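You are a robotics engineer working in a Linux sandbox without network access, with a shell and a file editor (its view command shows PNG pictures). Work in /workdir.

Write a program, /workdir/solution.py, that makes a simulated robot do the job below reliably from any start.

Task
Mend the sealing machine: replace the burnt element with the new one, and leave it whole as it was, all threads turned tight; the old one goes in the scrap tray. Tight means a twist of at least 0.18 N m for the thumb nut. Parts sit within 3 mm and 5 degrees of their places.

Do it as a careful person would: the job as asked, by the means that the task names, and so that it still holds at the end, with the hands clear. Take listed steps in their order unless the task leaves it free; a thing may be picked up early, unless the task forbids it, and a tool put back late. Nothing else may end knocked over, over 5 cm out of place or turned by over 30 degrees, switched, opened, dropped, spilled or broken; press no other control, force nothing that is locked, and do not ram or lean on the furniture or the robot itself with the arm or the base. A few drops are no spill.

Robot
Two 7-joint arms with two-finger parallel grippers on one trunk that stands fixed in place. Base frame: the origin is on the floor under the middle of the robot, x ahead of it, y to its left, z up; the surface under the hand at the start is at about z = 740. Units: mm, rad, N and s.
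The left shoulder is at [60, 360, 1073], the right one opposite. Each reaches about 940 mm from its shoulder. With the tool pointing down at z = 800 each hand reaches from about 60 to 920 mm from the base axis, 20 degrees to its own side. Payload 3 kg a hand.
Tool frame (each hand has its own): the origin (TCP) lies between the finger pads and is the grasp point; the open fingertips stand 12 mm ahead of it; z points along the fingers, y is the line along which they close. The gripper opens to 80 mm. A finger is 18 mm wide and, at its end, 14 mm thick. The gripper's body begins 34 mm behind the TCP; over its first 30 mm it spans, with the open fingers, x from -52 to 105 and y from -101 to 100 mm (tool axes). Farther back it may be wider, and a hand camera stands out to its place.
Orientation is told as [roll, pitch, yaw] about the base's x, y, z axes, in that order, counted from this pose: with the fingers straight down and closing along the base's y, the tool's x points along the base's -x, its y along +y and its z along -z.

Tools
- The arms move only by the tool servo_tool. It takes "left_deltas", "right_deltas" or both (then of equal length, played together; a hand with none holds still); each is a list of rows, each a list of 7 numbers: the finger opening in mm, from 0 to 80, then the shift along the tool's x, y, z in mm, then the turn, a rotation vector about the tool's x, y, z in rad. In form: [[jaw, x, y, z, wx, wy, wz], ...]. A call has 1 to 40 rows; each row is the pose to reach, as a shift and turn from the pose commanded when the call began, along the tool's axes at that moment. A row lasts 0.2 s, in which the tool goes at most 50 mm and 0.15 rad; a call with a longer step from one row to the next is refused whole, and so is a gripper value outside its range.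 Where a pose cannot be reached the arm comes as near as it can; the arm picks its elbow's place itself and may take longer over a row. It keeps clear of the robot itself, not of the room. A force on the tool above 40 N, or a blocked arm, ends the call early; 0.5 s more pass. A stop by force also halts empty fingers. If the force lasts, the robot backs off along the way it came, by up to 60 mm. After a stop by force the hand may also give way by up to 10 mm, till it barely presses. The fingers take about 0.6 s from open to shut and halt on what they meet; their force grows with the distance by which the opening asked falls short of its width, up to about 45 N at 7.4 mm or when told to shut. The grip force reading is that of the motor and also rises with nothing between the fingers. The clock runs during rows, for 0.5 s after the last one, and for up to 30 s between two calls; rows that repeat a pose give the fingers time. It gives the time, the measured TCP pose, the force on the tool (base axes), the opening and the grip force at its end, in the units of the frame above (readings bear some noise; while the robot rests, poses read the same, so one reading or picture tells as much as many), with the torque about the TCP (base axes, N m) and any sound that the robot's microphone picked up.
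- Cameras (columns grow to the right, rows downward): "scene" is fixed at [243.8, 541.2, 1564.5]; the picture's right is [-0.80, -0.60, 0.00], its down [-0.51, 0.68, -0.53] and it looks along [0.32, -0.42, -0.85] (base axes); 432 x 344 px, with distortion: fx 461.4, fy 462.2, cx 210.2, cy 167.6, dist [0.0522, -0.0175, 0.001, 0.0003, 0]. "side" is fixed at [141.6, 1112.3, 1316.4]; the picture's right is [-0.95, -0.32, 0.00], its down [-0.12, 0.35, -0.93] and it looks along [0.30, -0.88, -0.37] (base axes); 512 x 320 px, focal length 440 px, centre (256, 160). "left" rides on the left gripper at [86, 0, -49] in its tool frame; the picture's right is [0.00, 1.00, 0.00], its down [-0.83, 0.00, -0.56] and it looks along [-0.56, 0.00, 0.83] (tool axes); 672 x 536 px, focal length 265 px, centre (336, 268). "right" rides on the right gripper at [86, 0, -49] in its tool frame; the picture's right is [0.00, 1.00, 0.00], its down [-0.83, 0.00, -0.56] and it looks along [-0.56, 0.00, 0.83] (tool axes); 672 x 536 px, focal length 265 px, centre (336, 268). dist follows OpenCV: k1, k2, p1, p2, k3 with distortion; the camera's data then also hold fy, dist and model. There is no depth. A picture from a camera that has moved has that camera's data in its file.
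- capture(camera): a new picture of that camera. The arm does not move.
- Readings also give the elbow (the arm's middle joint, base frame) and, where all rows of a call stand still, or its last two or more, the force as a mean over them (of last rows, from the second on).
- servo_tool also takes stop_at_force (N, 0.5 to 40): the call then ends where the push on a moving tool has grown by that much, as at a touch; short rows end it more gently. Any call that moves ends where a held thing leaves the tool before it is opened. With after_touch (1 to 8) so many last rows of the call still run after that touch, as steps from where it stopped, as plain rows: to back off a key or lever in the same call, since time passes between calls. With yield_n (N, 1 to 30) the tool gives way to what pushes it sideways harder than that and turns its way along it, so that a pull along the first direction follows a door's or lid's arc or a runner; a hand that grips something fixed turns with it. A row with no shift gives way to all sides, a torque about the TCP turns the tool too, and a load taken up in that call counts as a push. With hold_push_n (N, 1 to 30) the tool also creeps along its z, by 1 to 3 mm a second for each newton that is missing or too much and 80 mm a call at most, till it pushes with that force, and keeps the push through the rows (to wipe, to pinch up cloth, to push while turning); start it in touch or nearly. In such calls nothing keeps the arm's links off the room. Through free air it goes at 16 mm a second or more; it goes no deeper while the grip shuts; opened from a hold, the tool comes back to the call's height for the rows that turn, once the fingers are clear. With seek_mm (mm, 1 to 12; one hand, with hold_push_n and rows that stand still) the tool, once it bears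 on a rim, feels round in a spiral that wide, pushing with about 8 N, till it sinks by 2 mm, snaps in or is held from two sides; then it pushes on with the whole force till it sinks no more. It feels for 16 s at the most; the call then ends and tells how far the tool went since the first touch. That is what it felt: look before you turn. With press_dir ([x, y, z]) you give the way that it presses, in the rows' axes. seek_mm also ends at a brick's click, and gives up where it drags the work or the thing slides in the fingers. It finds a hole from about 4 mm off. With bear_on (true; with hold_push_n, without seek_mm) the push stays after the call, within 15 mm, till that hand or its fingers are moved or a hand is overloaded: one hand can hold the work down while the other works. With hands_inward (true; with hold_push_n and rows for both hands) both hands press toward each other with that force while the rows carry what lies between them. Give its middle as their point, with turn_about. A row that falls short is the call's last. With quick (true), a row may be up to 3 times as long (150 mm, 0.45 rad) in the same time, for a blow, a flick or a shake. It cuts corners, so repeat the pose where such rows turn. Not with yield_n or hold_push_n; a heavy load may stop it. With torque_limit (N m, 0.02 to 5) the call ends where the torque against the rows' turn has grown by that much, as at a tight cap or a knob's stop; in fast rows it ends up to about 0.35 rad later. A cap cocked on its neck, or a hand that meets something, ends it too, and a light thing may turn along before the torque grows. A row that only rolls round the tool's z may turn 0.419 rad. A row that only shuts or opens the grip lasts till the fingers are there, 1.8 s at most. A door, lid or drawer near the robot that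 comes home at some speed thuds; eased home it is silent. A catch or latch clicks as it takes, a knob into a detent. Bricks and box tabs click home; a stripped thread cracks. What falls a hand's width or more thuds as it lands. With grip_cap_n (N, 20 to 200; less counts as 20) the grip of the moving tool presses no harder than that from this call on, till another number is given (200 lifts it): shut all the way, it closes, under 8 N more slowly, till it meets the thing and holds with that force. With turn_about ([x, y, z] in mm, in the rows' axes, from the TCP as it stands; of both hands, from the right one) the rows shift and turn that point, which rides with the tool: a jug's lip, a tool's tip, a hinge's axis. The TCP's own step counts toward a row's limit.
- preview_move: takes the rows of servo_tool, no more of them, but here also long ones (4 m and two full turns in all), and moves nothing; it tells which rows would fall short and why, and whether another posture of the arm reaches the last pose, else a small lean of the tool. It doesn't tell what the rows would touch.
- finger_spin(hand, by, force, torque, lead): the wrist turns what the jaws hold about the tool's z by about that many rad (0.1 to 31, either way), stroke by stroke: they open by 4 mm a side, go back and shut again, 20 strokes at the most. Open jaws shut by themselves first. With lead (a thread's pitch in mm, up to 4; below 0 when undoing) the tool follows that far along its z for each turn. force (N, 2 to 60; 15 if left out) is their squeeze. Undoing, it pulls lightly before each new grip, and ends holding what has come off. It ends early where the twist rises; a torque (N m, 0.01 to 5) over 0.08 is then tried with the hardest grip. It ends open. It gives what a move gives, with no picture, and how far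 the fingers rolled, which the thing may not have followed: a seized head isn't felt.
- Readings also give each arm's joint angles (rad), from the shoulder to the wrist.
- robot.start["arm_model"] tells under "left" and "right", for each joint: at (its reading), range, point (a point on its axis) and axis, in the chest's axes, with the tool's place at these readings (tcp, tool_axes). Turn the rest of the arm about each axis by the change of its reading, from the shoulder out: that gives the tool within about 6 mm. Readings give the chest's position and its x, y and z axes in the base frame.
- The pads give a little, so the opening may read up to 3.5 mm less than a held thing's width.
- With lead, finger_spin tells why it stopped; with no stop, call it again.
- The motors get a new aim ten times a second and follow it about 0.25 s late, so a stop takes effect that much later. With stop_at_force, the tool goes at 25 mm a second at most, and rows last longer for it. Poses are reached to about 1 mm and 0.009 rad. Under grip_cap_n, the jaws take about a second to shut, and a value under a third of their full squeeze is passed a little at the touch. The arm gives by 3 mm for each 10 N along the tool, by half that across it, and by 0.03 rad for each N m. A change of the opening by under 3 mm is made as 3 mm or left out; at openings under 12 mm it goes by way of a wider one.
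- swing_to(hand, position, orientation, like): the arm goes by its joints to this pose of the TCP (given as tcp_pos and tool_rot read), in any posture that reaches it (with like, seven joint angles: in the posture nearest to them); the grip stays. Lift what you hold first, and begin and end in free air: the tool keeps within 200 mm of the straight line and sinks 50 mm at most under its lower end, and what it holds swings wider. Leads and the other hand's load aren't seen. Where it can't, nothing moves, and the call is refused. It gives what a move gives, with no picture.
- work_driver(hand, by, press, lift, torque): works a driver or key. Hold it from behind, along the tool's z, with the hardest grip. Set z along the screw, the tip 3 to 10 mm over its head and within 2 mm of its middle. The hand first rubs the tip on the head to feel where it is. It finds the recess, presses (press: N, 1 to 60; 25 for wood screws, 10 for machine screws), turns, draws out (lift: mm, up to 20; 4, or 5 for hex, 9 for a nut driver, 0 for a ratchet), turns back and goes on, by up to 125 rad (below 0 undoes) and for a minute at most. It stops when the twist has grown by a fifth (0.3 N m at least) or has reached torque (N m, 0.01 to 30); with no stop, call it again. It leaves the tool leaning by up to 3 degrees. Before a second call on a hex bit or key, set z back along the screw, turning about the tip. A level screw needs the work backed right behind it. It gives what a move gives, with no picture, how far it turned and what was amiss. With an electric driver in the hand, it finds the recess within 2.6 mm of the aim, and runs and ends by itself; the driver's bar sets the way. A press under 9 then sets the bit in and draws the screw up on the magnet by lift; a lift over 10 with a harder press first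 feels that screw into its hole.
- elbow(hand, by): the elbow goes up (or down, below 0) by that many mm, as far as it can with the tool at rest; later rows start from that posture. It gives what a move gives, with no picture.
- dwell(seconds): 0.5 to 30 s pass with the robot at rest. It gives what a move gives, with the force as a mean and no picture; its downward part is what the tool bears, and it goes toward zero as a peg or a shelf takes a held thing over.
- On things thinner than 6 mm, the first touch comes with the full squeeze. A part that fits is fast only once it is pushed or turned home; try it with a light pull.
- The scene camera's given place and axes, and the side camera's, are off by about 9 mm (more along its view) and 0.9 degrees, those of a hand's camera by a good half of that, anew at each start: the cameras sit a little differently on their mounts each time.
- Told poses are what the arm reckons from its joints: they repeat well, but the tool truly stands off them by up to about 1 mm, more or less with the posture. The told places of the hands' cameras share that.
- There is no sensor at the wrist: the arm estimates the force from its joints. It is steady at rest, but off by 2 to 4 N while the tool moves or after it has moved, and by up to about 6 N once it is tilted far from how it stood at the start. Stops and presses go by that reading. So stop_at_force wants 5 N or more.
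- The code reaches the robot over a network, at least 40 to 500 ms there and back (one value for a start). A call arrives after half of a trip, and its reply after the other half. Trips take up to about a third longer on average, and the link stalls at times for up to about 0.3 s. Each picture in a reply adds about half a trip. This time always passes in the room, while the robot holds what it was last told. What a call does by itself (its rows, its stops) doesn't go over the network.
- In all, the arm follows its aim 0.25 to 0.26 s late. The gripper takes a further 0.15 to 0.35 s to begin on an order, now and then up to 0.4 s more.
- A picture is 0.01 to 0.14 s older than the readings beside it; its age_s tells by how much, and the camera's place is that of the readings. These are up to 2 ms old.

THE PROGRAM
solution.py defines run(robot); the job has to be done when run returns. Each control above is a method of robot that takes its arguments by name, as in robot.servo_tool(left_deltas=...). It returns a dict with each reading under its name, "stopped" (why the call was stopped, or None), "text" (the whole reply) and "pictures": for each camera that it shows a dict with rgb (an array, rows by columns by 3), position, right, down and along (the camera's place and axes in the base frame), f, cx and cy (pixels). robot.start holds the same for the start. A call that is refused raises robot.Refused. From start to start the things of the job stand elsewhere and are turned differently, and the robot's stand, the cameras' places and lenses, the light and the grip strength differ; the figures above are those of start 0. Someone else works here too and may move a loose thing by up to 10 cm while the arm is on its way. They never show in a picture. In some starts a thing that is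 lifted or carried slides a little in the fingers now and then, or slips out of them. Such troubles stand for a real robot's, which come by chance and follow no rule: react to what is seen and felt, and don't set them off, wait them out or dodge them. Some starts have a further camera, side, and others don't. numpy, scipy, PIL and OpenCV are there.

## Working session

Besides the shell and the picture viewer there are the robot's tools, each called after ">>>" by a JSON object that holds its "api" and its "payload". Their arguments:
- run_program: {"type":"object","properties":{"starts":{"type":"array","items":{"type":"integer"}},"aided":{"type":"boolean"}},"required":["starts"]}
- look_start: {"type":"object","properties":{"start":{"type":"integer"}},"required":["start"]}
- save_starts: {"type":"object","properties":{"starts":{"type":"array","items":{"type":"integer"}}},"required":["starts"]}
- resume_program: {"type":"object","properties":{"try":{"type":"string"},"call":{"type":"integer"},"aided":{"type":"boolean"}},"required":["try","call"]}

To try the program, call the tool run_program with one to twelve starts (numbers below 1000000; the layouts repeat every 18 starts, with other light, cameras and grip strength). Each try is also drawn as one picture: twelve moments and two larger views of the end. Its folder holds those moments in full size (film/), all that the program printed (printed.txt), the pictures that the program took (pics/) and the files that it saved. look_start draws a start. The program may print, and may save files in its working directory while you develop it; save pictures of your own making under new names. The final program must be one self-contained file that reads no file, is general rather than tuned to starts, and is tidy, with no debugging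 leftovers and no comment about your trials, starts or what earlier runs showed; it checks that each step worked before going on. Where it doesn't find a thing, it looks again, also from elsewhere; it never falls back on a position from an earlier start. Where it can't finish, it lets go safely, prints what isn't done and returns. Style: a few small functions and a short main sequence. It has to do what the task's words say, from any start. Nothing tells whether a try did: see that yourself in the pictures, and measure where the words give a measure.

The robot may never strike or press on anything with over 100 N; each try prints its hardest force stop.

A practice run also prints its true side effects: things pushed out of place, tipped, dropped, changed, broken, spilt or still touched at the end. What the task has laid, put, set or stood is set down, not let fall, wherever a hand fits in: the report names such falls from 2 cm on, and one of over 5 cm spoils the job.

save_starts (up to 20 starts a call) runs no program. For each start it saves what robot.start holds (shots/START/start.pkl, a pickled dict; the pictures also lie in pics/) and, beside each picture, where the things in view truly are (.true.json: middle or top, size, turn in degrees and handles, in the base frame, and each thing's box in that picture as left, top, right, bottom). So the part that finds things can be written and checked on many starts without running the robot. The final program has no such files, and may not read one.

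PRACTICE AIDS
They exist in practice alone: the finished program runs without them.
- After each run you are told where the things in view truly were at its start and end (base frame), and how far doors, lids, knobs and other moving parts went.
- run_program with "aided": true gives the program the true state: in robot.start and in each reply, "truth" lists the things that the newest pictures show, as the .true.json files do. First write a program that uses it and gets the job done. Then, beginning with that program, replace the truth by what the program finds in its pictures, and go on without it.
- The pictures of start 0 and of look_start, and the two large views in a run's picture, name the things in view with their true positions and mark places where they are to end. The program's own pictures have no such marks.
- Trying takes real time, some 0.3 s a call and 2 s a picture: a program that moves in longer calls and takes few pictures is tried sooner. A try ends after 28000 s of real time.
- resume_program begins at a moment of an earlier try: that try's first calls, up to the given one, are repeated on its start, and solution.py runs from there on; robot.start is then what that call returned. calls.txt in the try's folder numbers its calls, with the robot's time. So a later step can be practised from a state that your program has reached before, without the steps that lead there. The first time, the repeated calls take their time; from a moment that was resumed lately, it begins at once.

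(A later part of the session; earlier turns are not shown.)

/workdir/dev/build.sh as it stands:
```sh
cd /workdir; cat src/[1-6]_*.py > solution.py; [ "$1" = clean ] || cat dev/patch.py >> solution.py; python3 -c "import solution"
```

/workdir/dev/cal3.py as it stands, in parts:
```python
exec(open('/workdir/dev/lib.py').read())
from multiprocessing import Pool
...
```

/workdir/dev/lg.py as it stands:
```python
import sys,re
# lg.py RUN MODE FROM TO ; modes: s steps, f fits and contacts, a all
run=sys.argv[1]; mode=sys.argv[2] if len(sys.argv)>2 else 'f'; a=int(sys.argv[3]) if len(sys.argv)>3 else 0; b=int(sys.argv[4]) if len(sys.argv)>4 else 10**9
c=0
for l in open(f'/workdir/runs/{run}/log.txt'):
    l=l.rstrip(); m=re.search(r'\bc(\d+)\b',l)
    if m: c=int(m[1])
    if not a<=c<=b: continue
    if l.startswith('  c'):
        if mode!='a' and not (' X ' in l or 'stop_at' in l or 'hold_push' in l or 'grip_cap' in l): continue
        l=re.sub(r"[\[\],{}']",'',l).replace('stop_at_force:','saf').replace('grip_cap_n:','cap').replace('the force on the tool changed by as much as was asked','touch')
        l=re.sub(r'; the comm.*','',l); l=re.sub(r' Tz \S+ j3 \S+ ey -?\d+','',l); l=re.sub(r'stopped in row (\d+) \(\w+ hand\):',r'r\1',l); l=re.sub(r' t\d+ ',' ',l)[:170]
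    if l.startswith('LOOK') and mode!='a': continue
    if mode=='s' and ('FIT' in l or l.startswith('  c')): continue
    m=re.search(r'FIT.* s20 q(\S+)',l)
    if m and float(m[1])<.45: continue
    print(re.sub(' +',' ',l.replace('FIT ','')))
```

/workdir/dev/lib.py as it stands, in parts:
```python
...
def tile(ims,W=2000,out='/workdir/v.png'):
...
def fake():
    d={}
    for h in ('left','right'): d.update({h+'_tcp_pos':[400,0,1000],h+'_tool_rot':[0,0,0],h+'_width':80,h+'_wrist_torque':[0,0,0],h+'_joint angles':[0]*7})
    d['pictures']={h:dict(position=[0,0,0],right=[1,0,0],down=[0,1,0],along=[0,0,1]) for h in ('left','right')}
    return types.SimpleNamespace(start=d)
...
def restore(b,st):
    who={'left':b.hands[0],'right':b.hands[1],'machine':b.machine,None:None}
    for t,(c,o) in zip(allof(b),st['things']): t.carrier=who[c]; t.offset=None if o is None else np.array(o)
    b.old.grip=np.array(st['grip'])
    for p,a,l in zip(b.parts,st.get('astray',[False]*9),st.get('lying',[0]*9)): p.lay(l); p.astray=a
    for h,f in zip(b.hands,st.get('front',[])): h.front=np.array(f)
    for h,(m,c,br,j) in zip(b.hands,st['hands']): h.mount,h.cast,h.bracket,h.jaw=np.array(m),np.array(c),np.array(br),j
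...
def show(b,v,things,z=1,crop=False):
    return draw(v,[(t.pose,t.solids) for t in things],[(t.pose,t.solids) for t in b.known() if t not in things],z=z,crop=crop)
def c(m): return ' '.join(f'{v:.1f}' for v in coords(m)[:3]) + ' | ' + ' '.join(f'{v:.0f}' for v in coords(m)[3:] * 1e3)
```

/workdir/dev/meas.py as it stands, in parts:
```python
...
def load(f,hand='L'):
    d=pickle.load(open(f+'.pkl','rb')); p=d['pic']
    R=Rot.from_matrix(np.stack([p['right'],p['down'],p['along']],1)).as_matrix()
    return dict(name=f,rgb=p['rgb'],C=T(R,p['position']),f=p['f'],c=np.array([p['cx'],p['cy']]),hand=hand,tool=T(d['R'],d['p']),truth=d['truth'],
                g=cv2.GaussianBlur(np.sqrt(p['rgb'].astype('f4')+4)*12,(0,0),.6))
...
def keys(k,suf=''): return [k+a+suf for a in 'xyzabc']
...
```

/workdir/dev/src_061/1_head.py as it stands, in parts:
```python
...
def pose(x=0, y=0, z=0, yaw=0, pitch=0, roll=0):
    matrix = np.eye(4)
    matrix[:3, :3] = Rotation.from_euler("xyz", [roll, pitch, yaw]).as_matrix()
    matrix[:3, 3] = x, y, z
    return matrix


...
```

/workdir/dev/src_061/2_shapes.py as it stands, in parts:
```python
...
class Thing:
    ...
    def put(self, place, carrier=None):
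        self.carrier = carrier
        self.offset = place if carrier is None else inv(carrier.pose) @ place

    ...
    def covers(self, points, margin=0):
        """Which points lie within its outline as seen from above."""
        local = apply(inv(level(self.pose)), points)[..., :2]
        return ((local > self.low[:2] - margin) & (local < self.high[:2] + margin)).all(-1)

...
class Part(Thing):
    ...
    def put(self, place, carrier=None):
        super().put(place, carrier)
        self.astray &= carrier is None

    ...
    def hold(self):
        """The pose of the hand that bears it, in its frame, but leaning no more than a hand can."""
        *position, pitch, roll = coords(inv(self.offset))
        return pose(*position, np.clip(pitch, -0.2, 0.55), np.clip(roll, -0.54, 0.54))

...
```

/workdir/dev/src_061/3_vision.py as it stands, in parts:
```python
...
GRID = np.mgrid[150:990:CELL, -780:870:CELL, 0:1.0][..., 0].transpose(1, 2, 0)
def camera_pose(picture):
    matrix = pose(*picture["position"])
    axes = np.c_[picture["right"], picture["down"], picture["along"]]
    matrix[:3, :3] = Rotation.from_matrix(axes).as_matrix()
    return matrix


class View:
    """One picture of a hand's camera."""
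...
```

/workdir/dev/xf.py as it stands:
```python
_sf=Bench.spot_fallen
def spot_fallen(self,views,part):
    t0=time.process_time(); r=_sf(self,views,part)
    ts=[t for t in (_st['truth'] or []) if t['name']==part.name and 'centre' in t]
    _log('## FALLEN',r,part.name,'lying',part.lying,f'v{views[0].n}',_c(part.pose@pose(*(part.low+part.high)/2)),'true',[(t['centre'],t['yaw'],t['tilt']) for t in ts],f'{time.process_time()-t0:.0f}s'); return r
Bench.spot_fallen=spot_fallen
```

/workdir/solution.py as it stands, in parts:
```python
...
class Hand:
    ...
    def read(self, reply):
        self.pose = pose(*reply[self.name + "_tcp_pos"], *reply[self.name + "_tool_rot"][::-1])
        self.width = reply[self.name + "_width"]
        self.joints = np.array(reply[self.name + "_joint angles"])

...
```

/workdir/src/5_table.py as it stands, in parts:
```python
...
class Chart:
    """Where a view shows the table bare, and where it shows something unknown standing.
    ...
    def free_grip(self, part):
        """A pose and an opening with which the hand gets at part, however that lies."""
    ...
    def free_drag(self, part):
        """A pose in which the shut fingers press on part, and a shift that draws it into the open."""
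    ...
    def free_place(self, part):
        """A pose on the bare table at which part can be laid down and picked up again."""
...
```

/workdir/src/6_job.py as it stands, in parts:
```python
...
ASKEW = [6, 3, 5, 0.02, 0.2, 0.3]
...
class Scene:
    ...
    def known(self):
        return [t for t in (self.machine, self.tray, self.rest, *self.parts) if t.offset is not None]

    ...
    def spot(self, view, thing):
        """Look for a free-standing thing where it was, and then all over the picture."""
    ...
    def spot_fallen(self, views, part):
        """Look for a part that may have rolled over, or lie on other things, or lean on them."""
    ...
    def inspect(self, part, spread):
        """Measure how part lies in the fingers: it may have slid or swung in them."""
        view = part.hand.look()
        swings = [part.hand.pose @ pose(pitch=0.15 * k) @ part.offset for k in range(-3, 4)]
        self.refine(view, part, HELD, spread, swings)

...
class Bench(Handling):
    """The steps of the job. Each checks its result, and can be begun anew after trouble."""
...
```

>>> {"api": "run_program", "payload": {"starts": [154,155,156,157,158,159,160,161,162,163,164,165], "aided": false}}

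```text
start 154: the program ran to its end; ended at 1622 s after 652 calls; force stops 0; side effects: none; picture: runs/063_start154/film.png
truly, at the start (base frame, mm): sealing machine middle [664.0, 33.0, 795.0], turned -102.0 degrees; new element middle [522.0, 291.0, 760.0], turned -25.0 degrees; tape cover middle [674.0, 51.0, 804.0], turned -102.0 degrees; clamp frame middle [674.0, 51.0, 805.0], turned -102.0 degrees; press arm middle [672.0, 38.0, 834.0], turned -102.0 degrees; thumb nut middle [698.0, 166.0, 809.0], turned -102.0 degrees; thumb nut middle [651.0, -64.0, 809.0], turned -102.0 degrees; burnt element middle [674.0, 51.0, 802.0], turned -102.0 degrees; scrap tray top [583.0, -291.0, 744.0], turned 107.0 degrees; scrap tray middle [583.0, -291.0, 752.0], turned -73.0 degrees; spares rest middle [522.0, 291.0, 748.0], turned -115.0 degrees; leaflet middle [874.0, 84.0, 873.0], turned -88.0 degrees
truly, at the end (base frame, mm): sealing machine middle [665.0, 33.0, 795.0], turned -102.0 degrees; new element middle [676.0, 51.0, 802.0], turned -102.0 degrees; tape cover middle [676.0, 51.0, 804.0], turned -102.0 degrees; clamp frame middle [676.0, 52.0, 805.0], turned -102.0 degrees; press arm middle [672.0, 38.0, 834.0], turned -102.0 degrees; thumb nut middle [699.0, 165.0, 809.0], turned 31.0 degrees; thumb nut middle [651.0, -64.0, 808.0], turned -40.0 degrees; burnt element middle [584.0, -293.0, 748.0], turned -163.0 degrees; scrap tray top [583.0, -291.0, 744.0], turned 107.0 degrees; spares rest middle [522.0, 291.0, 748.0], turned -115.0 degrees; scrap tray middle [583.0, -291.0, 752.0], turned -73.0 degrees
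Trying again: the new element does not go down.

start 155: the program ran to its end; ended at 1623 s after 576 calls; force stops 0; side effects: none; picture: runs/063_start155/film.png
truly, at the start (base frame, mm): sealing machine middle [478.0, 46.0, 795.0], turned -101.0 degrees; new element middle [500.0, 321.0, 760.0], turned 10.0 degrees; tape cover middle [488.0, 65.0, 804.0], turned -101.0 degrees; clamp frame middle [488.0, 65.0, 805.0], turned -101.0 degrees; press arm middle [485.0, 52.0, 834.0], turned -101.0 degrees; thumb nut middle [509.0, 180.0, 809.0], turned -101.0 degrees; thumb nut middle [466.0, -50.0, 809.0], turned -101.0 degrees; burnt element middle [488.0, 65.0, 802.0], turned -101.0 degrees; scrap tray top [515.0, -300.0, 744.0], turned 72.0 degrees; scrap tray middle [515.0, -300.0, 752.0], turned -108.0 degrees; spares rest middle [500.0, 321.0, 748.0], turned -80.0 degrees
truly, at the end (base frame, mm): sealing machine middle [479.0, 46.0, 795.0], turned -101.0 degrees; new element middle [489.0, 65.0, 802.0], turned -101.0 degrees; tape cover middle [490.0, 64.0, 804.0], turned -101.0 degrees; clamp frame middle [489.0, 65.0, 805.0], turned -101.0 degrees; press arm middle [485.0, 52.0, 834.0], turned -101.0 degrees; thumb nut middle [511.0, 180.0, 809.0], turned 22.0 degrees; thumb nut middle [466.0, -50.0, 808.0], turned -36.0 degrees; burnt element middle [514.0, -301.0, 748.0], turned 162.0 degrees; scrap tray top [515.0, -300.0, 744.0], turned 72.0 degrees; spares rest middle [500.0, 321.0, 748.0], turned -80.0 degrees; scrap tray middle [515.0, -300.0, 752.0], turned -108.0 degrees

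start 156: the program ran to its end; ended at 1653 s after 596 calls; force stops 0; side effects: none; picture: runs/063_start156/film.png
truly, at the start (base frame, mm): sealing machine middle [574.0, 4.0, 795.0], turned -113.0 degrees; new element middle [599.0, 348.0, 760.0], turned 14.0 degrees; tape cover middle [588.0, 20.0, 804.0], turned -113.0 degrees; clamp frame middle [588.0, 20.0, 805.0], turned -113.0 degrees; press arm middle [583.0, 8.0, 834.0], turned -113.0 degrees; thumb nut middle [633.0, 128.0, 809.0], turned -113.0 degrees; thumb nut middle [543.0, -88.0, 809.0], turned -113.0 degrees; burnt element middle [588.0, 20.0, 802.0], turned -113.0 degrees; scrap tray top [595.0, -250.0, 744.0], turned 89.0 degrees; scrap tray middle [595.0, -250.0, 752.0], turned -91.0 degrees; spares rest middle [599.0, 348.0, 748.0], turned -76.0 degrees
truly, at the end (base frame, mm): sealing machine middle [575.0, 4.0, 795.0], turned -113.0 degrees; new element middle [588.0, 20.0, 802.0], turned -113.0 degrees; tape cover middle [589.0, 20.0, 804.0], turned -113.0 degrees; clamp frame middle [589.0, 20.0, 805.0], turned -113.0 degrees; press arm middle [582.0, 8.0, 834.0], turned -113.0 degrees; thumb nut middle [633.0, 128.0, 809.0], turned 16.0 degrees; thumb nut middle [543.0, -88.0, 808.0], turned -53.0 degrees; burnt element middle [594.0, -250.0, 748.0], turned 179.0 degrees; scrap tray top [595.0, -250.0, 744.0], turned 89.0 degrees; spares rest middle [599.0, 348.0, 748.0], turned -76.0 degrees; scrap tray middle [595.0, -250.0, 752.0], turned -91.0 degrees

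start 157: the program ran to its end; ended at 2370 s after 907 calls; force stops 2, the hardest at 40 N; side effects: none; picture: runs/063_start157/film.png
truly, at the start (base frame, mm): sealing machine middle [542.0, 6.0, 795.0], turned -57.0 degrees; new element middle [555.0, 320.0, 760.0], turned 11.0 degrees; tape cover middle [537.0, 26.0, 804.0], turned -57.0 degrees; clamp frame middle [537.0, 26.0, 805.0], turned -57.0 degrees; press arm middle [544.0, 15.0, 834.0], turned -57.0 degrees; thumb nut middle [473.0, 124.0, 809.0], turned -57.0 degrees; thumb nut middle [600.0, -72.0, 809.0], turned -57.0 degrees; burnt element middle [537.0, 26.0, 802.0], turned -57.0 degrees; scrap tray top [507.0, -225.0, 744.0], turned 90.0 degrees; scrap tray middle [507.0, -225.0, 752.0], turned -90.0 degrees; spares rest middle [555.0, 320.0, 748.0], turned -79.0 degrees; leaflet middle [815.0, 125.0, 873.0], turned -99.0 degrees
truly, at the end (base frame, mm): sealing machine middle [543.0, 4.0, 795.0], turned -57.0 degrees; new element middle [538.0, 24.0, 802.0], turned -57.0 degrees; tape cover middle [538.0, 25.0, 804.0], turned -57.0 degrees; clamp frame middle [538.0, 24.0, 805.0], turned -57.0 degrees; press arm middle [545.0, 12.0, 834.0], turned -57.0 degrees; thumb nut middle [474.0, 122.0, 809.0], turned 10.0 degrees; thumb nut middle [601.0, -75.0, 809.0], turned 6.0 degrees; burnt element middle [495.0, -229.0, 748.0], turned -180.0 degrees; scrap tray top [507.0, -221.0, 744.0], turned 90.0 degrees; scrap tray middle [507.0, -221.0, 752.0], turned -90.0 degrees; spares rest middle [555.0, 320.0, 748.0], turned -79.0 degrees
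Trying again: a part slipped out of the left hand.
Trying again: a part slipped out of the right hand.
Trying again: the fingers cannot get at the press arm.
Trying again: the fingers cannot get at the press arm.
Trying again: the fingers cannot get at the press arm.
Trying again: the press arm is not to be seen.
Trying again: the fingers cannot get at the press arm.
Trying again: the press arm may not be upright yet.

start 158: the program ran to its end; ended at 1771 s after 588 calls; force stops 0; side effects: none; picture: runs/063_start158/film.png
truly, at the start (base frame, mm): sealing machine middle [568.0, 13.0, 795.0], turned -87.0 degrees; new element middle [552.0, 357.0, 760.0], turned 15.0 degrees; tape cover middle [573.0, 34.0, 804.0], turned -87.0 degrees; clamp frame middle [573.0, 34.0, 805.0], turned -87.0 degrees; press arm middle [573.0, 21.0, 834.0], turned -87.0 degrees; thumb nut middle [566.0, 150.0, 809.0], turned -87.0 degrees; thumb nut middle [579.0, -83.0, 809.0], turned -87.0 degrees; burnt element middle [573.0, 34.0, 802.0], turned -87.0 degrees; scrap tray top [506.0, -242.0, 744.0], turned 91.0 degrees; scrap tray middle [506.0, -242.0, 752.0], turned -89.0 degrees; spares rest middle [552.0, 357.0, 748.0], turned -75.0 degrees; leaflet middle [810.0, 48.0, 873.0], turned -102.0 degrees
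truly, at the end (base frame, mm): sealing machine middle [568.0, 14.0, 795.0], turned -88.0 degrees; new element middle [573.0, 34.0, 802.0], turned -88.0 degrees; tape cover middle [574.0, 34.0, 804.0], turned -88.0 degrees; clamp frame middle [574.0, 34.0, 805.0], turned -88.0 degrees; press arm middle [574.0, 21.0, 834.0], turned -87.0 degrees; thumb nut middle [568.0, 151.0, 809.0], turned 46.0 degrees; thumb nut middle [578.0, -82.0, 808.0], turned -24.0 degrees; burnt element middle [497.0, -243.0, 748.0], turned -178.0 degrees; scrap tray top [506.0, -242.0, 744.0], turned 91.0 degrees; scrap tray middle [506.0, -242.0, 752.0], turned -89.0 degrees; spares rest middle [552.0, 357.0, 748.0], turned -75.0 degrees

start 159: the program ran to its end; ended at 1609 s after 608 calls; force stops 0; side effects: mend arm is still touched; picture: runs/063_start159/film.png
truly, at the start (base frame, mm): sealing machine middle [635.0, 7.0, 795.0], turned -142.0 degrees; new element middle [608.0, 375.0, 760.0], turned 16.0 degrees; tape cover middle [655.0, 14.0, 804.0], turned -142.0 degrees; clamp frame middle [655.0, 14.0, 805.0], turned -142.0 degrees; press arm middle [645.0, 6.0, 834.0], turned -142.0 degrees; thumb nut middle [747.0, 87.0, 809.0], turned -142.0 degrees; thumb nut middle [563.0, -58.0, 809.0], turned -142.0 degrees; burnt element middle [655.0, 14.0, 802.0], turned -142.0 degrees; scrap tray top [638.0, -247.0, 744.0], turned 70.0 degrees; spares rest middle [608.0, 375.0, 748.0], turned -74.0 degrees; scrap tray middle [638.0, -247.0, 752.0], turned -110.0 degrees; leaflet middle [945.0, 39.0, 873.0], turned -101.0 degrees
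truly, at the end (base frame, mm): sealing machine middle [634.0, 8.0, 795.0], turned -141.0 degrees; new element middle [654.0, 15.0, 802.0], turned -141.0 degrees; tape cover middle [654.0, 14.0, 804.0], turned -142.0 degrees; clamp frame middle [655.0, 15.0, 805.0], turned -141.0 degrees; press arm middle [708.0, -413.0, 892.0], turned -176.0 degrees; thumb nut middle [745.0, 89.0, 809.0], turned -15.0 degrees; thumb nut middle [562.0, -57.0, 808.0], turned -147.0 degrees; burnt element middle [637.0, -247.0, 748.0], turned 160.0 degrees; scrap tray top [638.0, -247.0, 744.0], turned 70.0 degrees; scrap tray middle [638.0, -247.0, 752.0], turned -110.0 degrees; spares rest middle [608.0, 375.0, 748.0], turned -74.0 degrees
Trying again: the press arm is not where it was.
Trying again: the press arm is not where it was.
Trying again: the fingers cannot get at the press arm.
Trying again: there is no room for the press arm.
Trying again: there is no room for the press arm.
Trying again: there is no room for the press arm.
Trying again: there is no room for the press arm.
Trying again: there is no room for the press arm.
Trying again: there is no room for the press arm.
Trying again: there is no room for the press arm.
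Trying again: there is no room for the press arm.
Trying again: there is no room for the press arm.
Trying again: there is no room for the press arm.
Stopped: there is no room for the press arm. Not done: refit the press arm.
Trying again: there is no room for the press arm.
Trying again: there is no room for the press arm.
The hands are not clear: there is no room for the press arm.

start 160: the program ran to its end; ended at 1524 s after 602 calls; force stops 0; side effects: none; picture: runs/063_start160/film.png
truly, at the start (base frame, mm): sealing machine middle [626.0, 4.0, 795.0], turned -138.0 degrees; new element middle [648.0, 341.0, 760.0], turned -18.0 degrees; tape cover middle [645.0, 12.0, 804.0], turned -138.0 degrees; clamp frame middle [645.0, 12.0, 805.0], turned -138.0 degrees; press arm middle [635.0, 4.0, 834.0], turned -138.0 degrees; thumb nut middle [732.0, 90.0, 809.0], turned -138.0 degrees; thumb nut middle [558.0, -65.0, 809.0], turned -138.0 degrees; burnt element middle [645.0, 12.0, 802.0], turned -138.0 degrees; scrap tray top [620.0, -250.0, 744.0], turned 103.0 degrees; scrap tray middle [620.0, -250.0, 752.0], turned -77.0 degrees; spares rest middle [648.0, 341.0, 748.0], turned -108.0 degrees; leaflet middle [909.0, 153.0, 873.0], turned -92.0 degrees
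truly, at the end (base frame, mm): sealing machine middle [626.0, 4.0, 795.0], turned -138.0 degrees; new element middle [646.0, 13.0, 802.0], turned -138.0 degrees; tape cover middle [646.0, 12.0, 804.0], turned -138.0 degrees; clamp frame middle [645.0, 12.0, 805.0], turned -138.0 degrees; press arm middle [635.0, 4.0, 834.0], turned -138.0 degrees; thumb nut middle [733.0, 91.0, 809.0], turned -71.0 degrees; thumb nut middle [558.0, -65.0, 808.0], turned -87.0 degrees; burnt element middle [618.0, -251.0, 748.0], turned -167.0 degrees; scrap tray top [620.0, -250.0, 744.0], turned 103.0 degrees; scrap tray middle [620.0, -250.0, 752.0], turned -77.0 degrees; spares rest middle [648.0, 341.0, 748.0], turned -108.0 degrees

start 161: the program ran to its end; ended at 1627 s after 647 calls; force stops 0; side effects: none; picture: runs/063_start161/film.png
truly, at the start (base frame, mm): sealing machine middle [469.0, -8.0, 795.0], turned -101.0 degrees; new element middle [479.0, 366.0, 760.0], turned -13.0 degrees; tape cover middle [479.0, 10.0, 804.0], turned -101.0 degrees; clamp frame middle [479.0, 10.0, 805.0], turned -101.0 degrees; press arm middle [477.0, -2.0, 834.0], turned -101.0 degrees; thumb nut middle [502.0, 125.0, 809.0], turned -101.0 degrees; thumb nut middle [456.0, -104.0, 809.0], turned -101.0 degrees; burnt element middle [479.0, 10.0, 802.0], turned -101.0 degrees; scrap tray top [548.0, -251.0, 744.0], turned 90.0 degrees; scrap tray middle [548.0, -251.0, 752.0], turned -90.0 degrees; leaflet middle [810.0, 45.0, 873.0], turned -74.0 degrees; spares rest middle [479.0, 366.0, 748.0], turned -103.0 degrees
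truly, at the end (base frame, mm): sealing machine middle [469.0, -9.0, 795.0], turned -102.0 degrees; new element middle [479.0, 9.0, 802.0], turned -102.0 degrees; tape cover middle [480.0, 9.0, 804.0], turned -102.0 degrees; clamp frame middle [480.0, 10.0, 805.0], turned -102.0 degrees; press arm middle [476.0, -3.0, 834.0], turned -102.0 degrees; thumb nut middle [503.0, 124.0, 809.0], turned 25.0 degrees; thumb nut middle [454.0, -105.0, 808.0], turned -46.0 degrees; burnt element middle [559.0, -252.0, 748.0], turned 180.0 degrees; scrap tray top [548.0, -251.0, 744.0], turned 90.0 degrees; spares rest middle [479.0, 366.0, 748.0], turned -103.0 degrees; scrap tray middle [548.0, -251.0, 752.0], turned -90.0 degrees
Trying again: the new element does not go down.

start 162: the program ran to its end; ended at 1600 s after 617 calls; force stops 0; side effects: none; picture: runs/063_start162/film.png
truly, at the start (base frame, mm): sealing machine middle [559.0, 18.0, 795.0], turned -116.0 degrees; new element middle [471.0, 330.0, 760.0], turned -15.0 degrees; tape cover middle [574.0, 33.0, 804.0], turned -116.0 degrees; clamp frame middle [574.0, 33.0, 805.0], turned -116.0 degrees; press arm middle [568.0, 22.0, 834.0], turned -116.0 degrees; thumb nut middle [626.0, 138.0, 809.0], turned -116.0 degrees; thumb nut middle [522.0, -71.0, 809.0], turned -116.0 degrees; burnt element middle [574.0, 33.0, 802.0], turned -116.0 degrees; scrap tray top [545.0, -248.0, 744.0], turned 90.0 degrees; scrap tray middle [545.0, -248.0, 752.0], turned -90.0 degrees; leaflet middle [834.0, 22.0, 873.0], turned -89.0 degrees; spares rest middle [471.0, 330.0, 748.0], turned -105.0 degrees
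truly, at the end (base frame, mm): sealing machine middle [560.0, 18.0, 795.0], turned -117.0 degrees; new element middle [574.0, 33.0, 802.0], turned -117.0 degrees; tape cover middle [575.0, 33.0, 804.0], turned -117.0 degrees; clamp frame middle [575.0, 33.0, 805.0], turned -117.0 degrees; press arm middle [568.0, 22.0, 834.0], turned -116.0 degrees; thumb nut middle [626.0, 138.0, 809.0], turned -48.0 degrees; thumb nut middle [522.0, -71.0, 808.0], turned -130.0 degrees; burnt element middle [544.0, -250.0, 748.0], turned -180.0 degrees; scrap tray top [545.0, -248.0, 744.0], turned 90.0 degrees; spares rest middle [471.0, 330.0, 748.0], turned -105.0 degrees; scrap tray middle [545.0, -248.0, 752.0], turned -90.0 degrees
Trying again: a part slipped out of the right hand.

start 163: the program ran to its end; ended at 1593 s after 607 calls; force stops 1, the hardest at 40 N; side effects: none; picture: runs/063_start163/film.png
truly, at the start (base frame, mm): sealing machine middle [467.0, -80.0, 795.0], turned -66.0 degrees; new element middle [506.0, 235.0, 760.0], turned -3.0 degrees; tape cover middle [464.0, -59.0, 804.0], turned -66.0 degrees; clamp frame middle [464.0, -59.0, 805.0], turned -66.0 degrees; press arm middle [469.0, -71.0, 834.0], turned -66.0 degrees; thumb nut middle [416.0, 48.0, 809.0], turned -66.0 degrees; thumb nut middle [512.0, -166.0, 809.0], turned -66.0 degrees; burnt element middle [464.0, -59.0, 802.0], turned -66.0 degrees; scrap tray top [544.0, -316.0, 744.0], turned 90.0 degrees; scrap tray middle [544.0, -316.0, 752.0], turned -90.0 degrees; spares rest middle [506.0, 235.0, 748.0], turned -93.0 degrees
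truly, at the end (base frame, mm): sealing machine middle [467.0, -79.0, 795.0], turned -67.0 degrees; new element middle [465.0, -58.0, 802.0], turned 113.0 degrees; tape cover middle [465.0, -58.0, 804.0], turned -67.0 degrees; clamp frame middle [466.0, -58.0, 805.0], turned -67.0 degrees; press arm middle [471.0, -70.0, 834.0], turned -67.0 degrees; thumb nut middle [419.0, 49.0, 809.0], turned 61.0 degrees; thumb nut middle [510.0, -166.0, 808.0], turned -65.0 degrees; burnt element middle [555.0, -317.0, 748.0], turned 180.0 degrees; scrap tray top [544.0, -316.0, 744.0], turned 90.0 degrees; scrap tray middle [544.0, -316.0, 752.0], turned -90.0 degrees; spares rest middle [506.0, 235.0, 748.0], turned -93.0 degrees

start 164: the program ran to its end; ended at 1648 s after 632 calls; force stops 0; side effects: none; picture: runs/063_start164/film.png
truly, at the start (base frame, mm): sealing machine middle [572.0, 37.0, 795.0], turned -122.0 degrees; new element middle [579.0, 363.0, 760.0], turned 27.0 degrees; tape cover middle [587.0, 51.0, 804.0], turned -122.0 degrees; clamp frame middle [587.0, 51.0, 805.0], turned -122.0 degrees; press arm middle [581.0, 40.0, 834.0], turned -122.0 degrees; thumb nut middle [649.0, 150.0, 809.0], turned -122.0 degrees; thumb nut middle [526.0, -49.0, 809.0], turned -122.0 degrees; burnt element middle [587.0, 51.0, 802.0], turned -122.0 degrees; scrap tray top [656.0, -251.0, 744.0], turned 87.0 degrees; scrap tray middle [656.0, -251.0, 752.0], turned -93.0 degrees; spares rest middle [579.0, 363.0, 748.0], turned -63.0 degrees; leaflet middle [904.0, 42.0, 873.0], turned -83.0 degrees
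truly, at the end (base frame, mm): sealing machine middle [572.0, 36.0, 795.0], turned -123.0 degrees; new element middle [588.0, 49.0, 802.0], turned -123.0 degrees; tape cover middle [589.0, 50.0, 804.0], turned -123.0 degrees; clamp frame middle [589.0, 50.0, 805.0], turned -123.0 degrees; press arm middle [581.0, 39.0, 834.0], turned -122.0 degrees; thumb nut middle [651.0, 148.0, 809.0], turned 10.0 degrees; thumb nut middle [525.0, -49.0, 808.0], turned -122.0 degrees; burnt element middle [655.0, -252.0, 748.0], turned 177.0 degrees; scrap tray top [656.0, -251.0, 744.0], turned 87.0 degrees; spares rest middle [579.0, 363.0, 748.0], turned -63.0 degrees
Trying again: a part slipped out of the right hand.

start 165: the program ran to its end; ended at 1743 s after 652 calls; force stops 0; side effects: none; picture: runs/063_start165/film.png
truly, at the start (base frame, mm): sealing machine middle [601.0, 2.0, 795.0], turned -99.0 degrees; new element middle [547.0, 340.0, 760.0], turned 4.0 degrees; tape cover middle [610.0, 21.0, 804.0], turned -99.0 degrees; clamp frame middle [610.0, 21.0, 805.0], turned -99.0 degrees; press arm middle [608.0, 8.0, 834.0], turned -99.0 degrees; thumb nut middle [628.0, 137.0, 809.0], turned -99.0 degrees; thumb nut middle [592.0, -94.0, 809.0], turned -99.0 degrees; burnt element middle [610.0, 21.0, 802.0], turned -99.0 degrees; scrap tray top [542.0, -248.0, 744.0], turned 88.0 degrees; scrap tray middle [542.0, -248.0, 752.0], turned -92.0 degrees; spares rest middle [547.0, 340.0, 748.0], turned -86.0 degrees; leaflet middle [823.0, 44.0, 873.0], turned -84.0 degrees
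truly, at the end (base frame, mm): sealing machine middle [601.0, 3.0, 795.0], turned -99.0 degrees; new element middle [610.0, 22.0, 802.0], turned -99.0 degrees; tape cover middle [610.0, 22.0, 804.0], turned -99.0 degrees; clamp frame middle [611.0, 22.0, 805.0], turned -99.0 degrees; press arm middle [608.0, 8.0, 834.0], turned -99.0 degrees; thumb nut middle [629.0, 137.0, 809.0], turned 28.0 degrees; thumb nut middle [591.0, -94.0, 808.0], turned -42.0 degrees; burnt element middle [532.0, -248.0, 748.0], turned -2.0 degrees; scrap tray top [542.0, -248.0, 744.0], turned 88.0 degrees; spares rest middle [547.0, 340.0, 748.0], turned -86.0 degrees; scrap tray middle [542.0, -248.0, 752.0], turned -92.0 degrees
Trying again: the thumb nut is not where it was.
Trying again: the thumb nut is not where it was.
```

```bash
cd /workdir; ls runs/063_start159 runs/063_start159/pics | head -20; ls runs/063_start159/pics | tail -24; tail -5 runs/063_start159/calls.txt; grep -v "servo_tool$\|capture$\|swing_to$\|finger_spin$\|dwell$" runs/063_start163/calls.txt runs/063_start157/calls.txt | head; sh dev/build.sh; cat dev/xf.py >> solution.py
```

```text
runs/063_start159:
calls.txt
film
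film.png
pics
printed.txt
solution.py

runs/063_start159/pics:
000_left.json
000_left.png
000_right.json
000_right.png
000_scene.json
000_scene.png
000_side.json
000_side.png
003_left.json
003_left.png
006_left.json
606_right.json
606_right.png
610_right.json
610_right.png
614_right.json
614_right.png
617_right.json
617_right.png
620_right.json
620_right.png
624_right.json
624_right.png
628_right.json
628_right.png
642_right.json
642_right.png
645_right.json
645_right.png
649_right.json
649_right.png
653_right.json
653_right.png
664_right.json
664_right.png
604 1602.6 s servo_tool
605 1604.4 s servo_tool
606 1607.5 s servo_tool
607 1609.3 s servo_tool
608 1609.4 s capture
```

View /workdir/runs/063_start159/film.png

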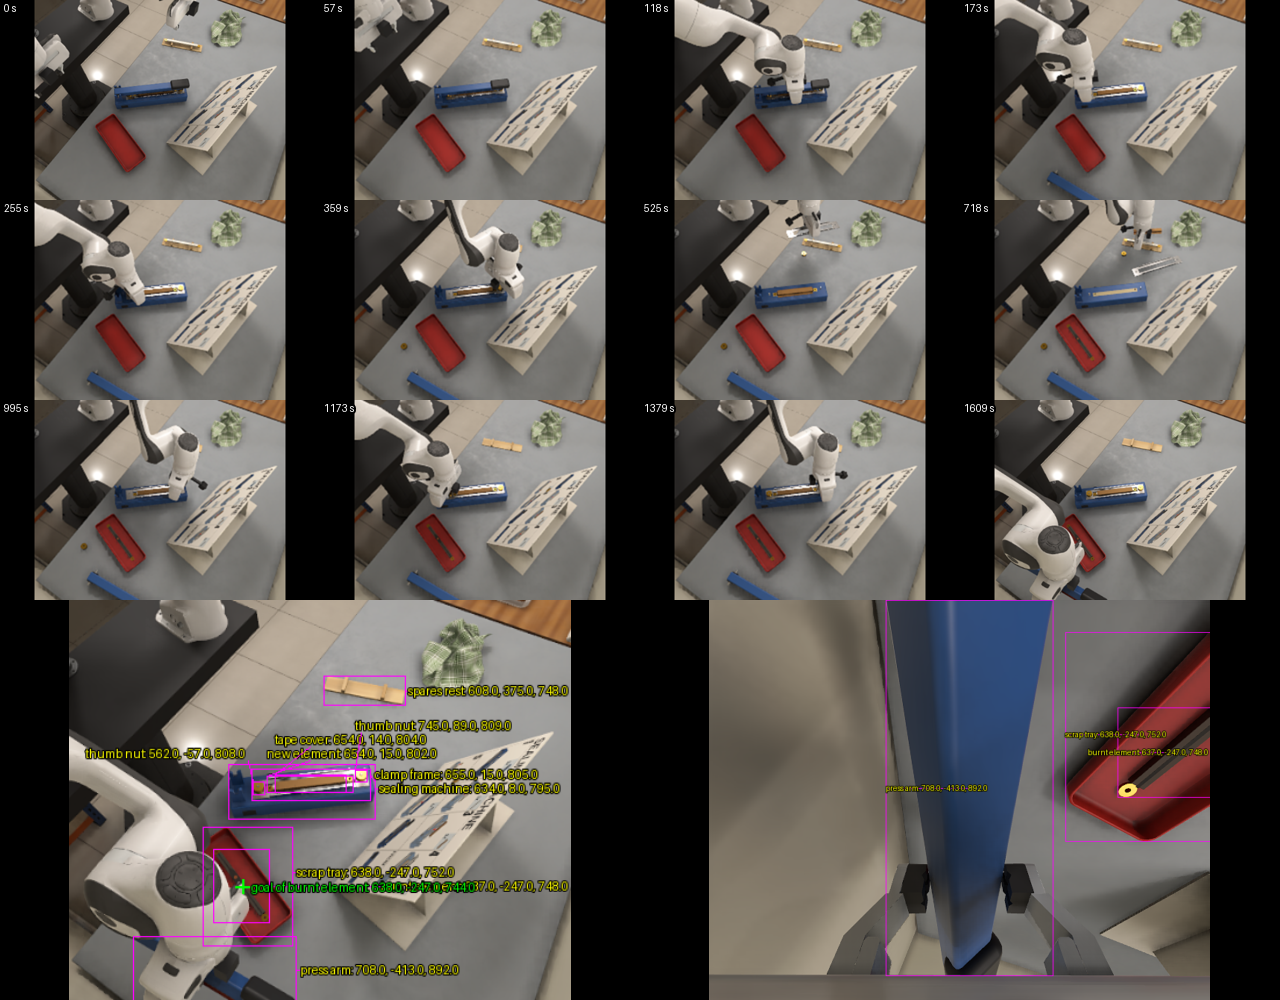

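>>> {"api": "run_program", "payload": {"starts": [159,163], "aided": true}}

```text
start 159: the program ran to its end; ended at 1564 s after 605 calls; force stops 0; side effects: none; picture: runs/064_start159/film.png
truly, at the start (base frame, mm): sealing machine middle [635.0, 7.0, 795.0], turned -142.0 degrees; new element middle [608.0, 375.0, 760.0], turned 16.0 degrees; tape cover middle [655.0, 14.0, 804.0], turned -142.0 degrees; clamp frame middle [655.0, 14.0, 805.0], turned -142.0 degrees; press arm middle [645.0, 6.0, 834.0], turned -142.0 degrees; thumb nut middle [747.0, 87.0, 809.0], turned -142.0 degrees; thumb nut middle [563.0, -58.0, 809.0], turned -142.0 degrees; burnt element middle [655.0, 14.0, 802.0], turned -142.0 degrees; scrap tray top [638.0, -247.0, 744.0], turned 70.0 degrees; spares rest middle [608.0, 375.0, 748.0], turned -74.0 degrees; scrap tray middle [638.0, -247.0, 752.0], turned -110.0 degrees; leaflet middle [945.0, 39.0, 873.0], turned -101.0 degrees
truly, at the end (base frame, mm): sealing machine middle [635.0, 7.0, 795.0], turned -141.0 degrees; new element middle [655.0, 15.0, 802.0], turned -141.0 degrees; tape cover middle [655.0, 14.0, 804.0], turned -141.0 degrees; clamp frame middle [655.0, 15.0, 805.0], turned -141.0 degrees; press arm middle [645.0, 7.0, 834.0], turned -142.0 degrees; thumb nut middle [746.0, 88.0, 809.0], turned 72.0 degrees; thumb nut middle [563.0, -58.0, 808.0], turned -148.0 degrees; burnt element middle [638.0, -247.0, 748.0], turned 160.0 degrees; scrap tray top [638.0, -247.0, 744.0], turned 70.0 degrees; spares rest middle [608.0, 375.0, 748.0], turned -74.0 degrees
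Trying again: a part slipped out of the left hand.

start 163: the program ran to its end; ended at 1603 s after 612 calls; force stops 0; side effects: none; picture: runs/064_start163/film.png
truly, at the start (base frame, mm): sealing machine middle [467.0, -80.0, 795.0], turned -66.0 degrees; new element middle [506.0, 235.0, 760.0], turned -3.0 degrees; tape cover middle [464.0, -59.0, 804.0], turned -66.0 degrees; clamp frame middle [464.0, -59.0, 805.0], turned -66.0 degrees; press arm middle [469.0, -71.0, 834.0], turned -66.0 degrees; thumb nut middle [416.0, 48.0, 809.0], turned -66.0 degrees; thumb nut middle [512.0, -166.0, 809.0], turned -66.0 degrees; burnt element middle [464.0, -59.0, 802.0], turned -66.0 degrees; scrap tray top [544.0, -316.0, 744.0], turned 90.0 degrees; scrap tray middle [544.0, -316.0, 752.0], turned -90.0 degrees; spares rest middle [506.0, 235.0, 748.0], turned -93.0 degrees
truly, at the end (base frame, mm): sealing machine middle [467.0, -80.0, 795.0], turned -66.0 degrees; new element middle [465.0, -59.0, 802.0], turned 114.0 degrees; tape cover middle [465.0, -60.0, 804.0], turned -66.0 degrees; clamp frame middle [465.0, -59.0, 805.0], turned -66.0 degrees; press arm middle [469.0, -72.0, 834.0], turned -66.0 degrees; thumb nut middle [417.0, 48.0, 809.0], turned 54.0 degrees; thumb nut middle [511.0, -166.0, 809.0], turned -62.0 degrees; burnt element middle [555.0, -317.0, 748.0], turned 180.0 degrees; scrap tray top [544.0, -316.0, 744.0], turned 90.0 degrees; scrap tray middle [544.0, -316.0, 752.0], turned -90.0 degrees; spares rest middle [506.0, 235.0, 748.0], turned -93.0 degrees
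```

```bash
cd /workdir; cp dev/solution_063.py solution.py; python3 - <<'E'
import json,glob,cv2,numpy as np
fs=sorted(glob.glob('runs/063_start159/pics/*_right.json'))[-22:]
for f in fs:
    d=json.load(open(f)); print(f[-14:],np.round(d['position']),np.round(d['right'],2))
print(d.keys())
exec(open('dev/lib.py').read())
ims=[]
for f in fs[-18:]:
    im=cv2.imread(f[:-4]+'png')[::-1,::-1]; im=cv2.resize(im,None,fx=.5,fy=.5,interpolation=cv2.INTER_AREA); cv2.putText(im,f[-14:-11],(5,20),0,.7,(0,255,255),2); ims.append(im)
tile(ims,2020)
E
python3 dev/lg.py 064_start159 s 0 120 | head -20
```

```text
489_right.json [ 496. -111.  890.] [-0.62  0.78  0.  ]
509_right.json [527. -87. 949.] [-0.63  0.78  0.  ]
515_right.json [526. -86. 949.] [-0.62  0.78 -0.  ]
518_right.json [ 495. -111.  910.] [-0.62  0.78 -0.  ]
520_right.json [ 495. -111.  873.] [-0.62  0.78 -0.  ]
551_right.json [526. -86. 949.] [-0.62  0.78 -0.  ]
591_right.json [ 299. -340. 1159.] [-0.  1.  0.]
594_right.json [519. -91. 949.] [-0.62  0.78 -0.  ]
598_right.json [ 628. -418.  950.] [-0.07  1.   -0.  ]
601_right.json [ 707. -413.  871.] [-0.07  1.   -0.  ]
606_right.json [ 300. -340. 1160.] [0. 1. 0.]
610_right.json [520. -92. 949.] [-0.62  0.78  0.  ]
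614_right.json [ 628. -418.  950.] [-0.07  1.   -0.  ]
617_right.json [ 299. -341. 1159.] [-0.  1. -0.]
620_right.json [ 674. -338.  999.] [ 0.89  0.45 -0.  ]
624_right.json [ 620. -377. 1000.] [ 0.11  0.99 -0.  ]
628_right.json [ 585. -459.  999.] [-0.78  0.63  0.  ]
642_right.json [ 299. -340. 1160.] [-0.    1.   -0.01]
645_right.json [ 665. -288. 1000.] [0.85 0.52 0.  ]
649_right.json [ 614. -375. 1000.] [ 0.03  1.   -0.  ]
653_right.json [ 661. -466.  999.] [-0.83  0.56  0.  ]
664_right.json [ 634. -404.  949.] [-0.07  0.97 -0.24]
dict_keys(['position', 'right', 'down', 'along', 'f', 'cx', 'cy', 'age_s'])
== survey c0 t0 cpu0
== calibrate left c3 t0 cpu1
== calibrate right c17 t47 cpu31
== park press arm c31 t95 cpu55
== take press arm c32 t95 cpu56
 -> take right 5.0 0.0 -25.7 | 0 0 0
== set_down press arm c47 t126 cpu59
 -> set_down None 710.2 -411.3 740.0 | 23 0 0
 -> park None 709.4 -411.7 740.1 | 21 -2 -1
== park thumb nut c64 t159 cpu61
== take thumb nut c68 t167 cpu62
 -> take right 0.0 0.0 -14.5 | -0 0 0
== set_down thumb nut c90 t289 cpu64
 -> set_down None 696.9 -146.1 740.0 | 382 0 0
 -> park None 697.5 -146.4 740.0 | 382 -0 0
== park thumb nut c103 t313 cpu65
== take thumb nut c107 t319 cpu65
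```

View /workdir/v.png

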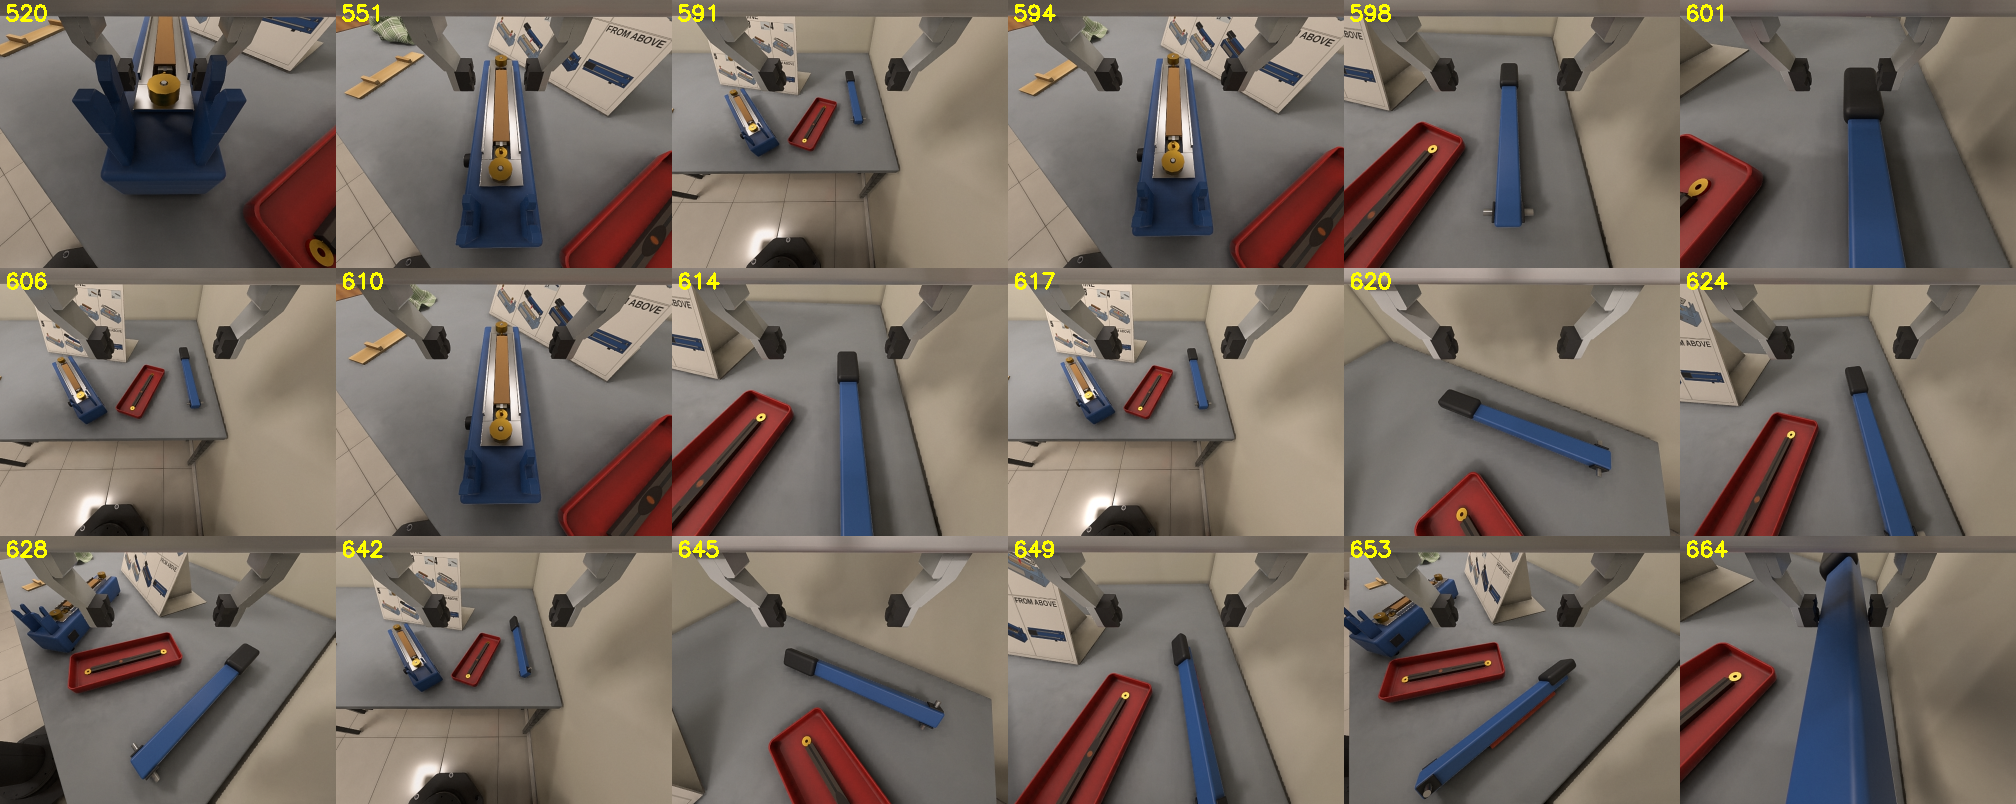

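```bash
cd /workdir; cat > dev/pv.py <<'E'
exec(open('/workdir/dev/lib.py').read())
import json
def pv(b,run,n,side='right',width=80):
    h=b.hands[side=='right']; d=json.load(open(f'/workdir/runs/{run}/pics/{n:03d}_{side}.json')); d['rgb']=cv2.imread(f'/workdir/runs/{run}/pics/{n:03d}_{side}.png')[...,::-1].copy()
    h.pose=camera_pose(d)@inv(h.bracket); h.width=width; v=View(d,h); v.n=n; return v
def chartim(ch,extra=None):
    im=np.zeros(ch.bare.shape+(3,),np.uint8); im[ch.bare]=(150,150,150); im[ch.unknown]=(0,160,220); im[ch.walls]=(0,0,200)
    for t in ch.things: im[t.covers(GRID)]=(200,100,0)
    if extra is not None: im[extra]=(0,255,0)
    return cv2.resize(im[::-1,::-1],None,fx=1.5,fy=1.5,interpolation=0)
E
cat > /tmp/a.py <<'E'
exec(open('/workdir/dev/pv.py').read())
run='063_start159'; st=sorted(glob.glob('/workdir/runs/064_start159/s*.pkl'),key=lambda f:int(f.split('/s')[-1][:-4]))[-1]
b=Bench(fake()); restore(b,pickle.load(open(st,'rb'))); arm=b.arm; h=arm.hand
v=pv(b,run,598); print(b.spot(v,arm),c(arm.pose))
arm.astray=True
home=pv(b,run,617); vs=[pv(b,run,n) for n in (620,624,628)]; print(b.spot_fallen(vs,arm),arm.lying,c(arm.pose)); ch=Chart(home,b.known()); ims=[chartim(ch)]
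try: print(c(ch.free_grip(arm)[0]))
except Trouble as e: print(e); p,s=ch.free_drag(arm); print(c(p),c(s))
home=pv(b,run,642); vs=[pv(b,run,n) for n in (645,649,653)]; print(b.spot_fallen(vs,arm),arm.lying,c(arm.pose)); b.chart=ch=Chart(home,b.known())
g,o=ch.free_grip(arm); print('grip',c(g),o)
off=inv(g)@arm.pose; ch.bare|=arm.covers(GRID,30)&~ch.unknown
v=pv(b,run,664,width=32); print(c(h.pose)); arm.put(h.pose@off,h); print('off',c(arm.offset))
h.look=lambda:v; b.inspect(arm,ASKEW); print('off',c(arm.offset),'hold',c(arm.hold()))
ims+=[chartim(ch),show(b,v,[arm])]
try: print(c(ch.free_place(arm)))
except Trouble as e: print(e)
pickle.dump((arm.offset,ch.bare),open('/tmp/o.pkl','wb'))
tile(ims,1700)
E
python3 /tmp/a.py
```

```text
True 799.1 -406.8 740.1 | 69 -2 -1
True 0 720.7 -432.1 740.5 | 67 2 -1
the fingers cannot get at the press arm
720.8 -432.1 797.9 | -1571 0 0 0.0 55.0 0.0 | 0 0 0
True 0 721.8 -430.1 746.6 | 73 22 -821
grip 720.9 -410.1 770.4 | 73 22 -250 52
720.5 -410.0 899.7 | 66 16 -246
off 0.0 -13.5 -28.0 | -0 0 -571
off -0.2 -13.3 -27.9 | 1 0 -571 hold 0.2 -3.9 30.7 | -1 0 540
there is no room for the press arm
```

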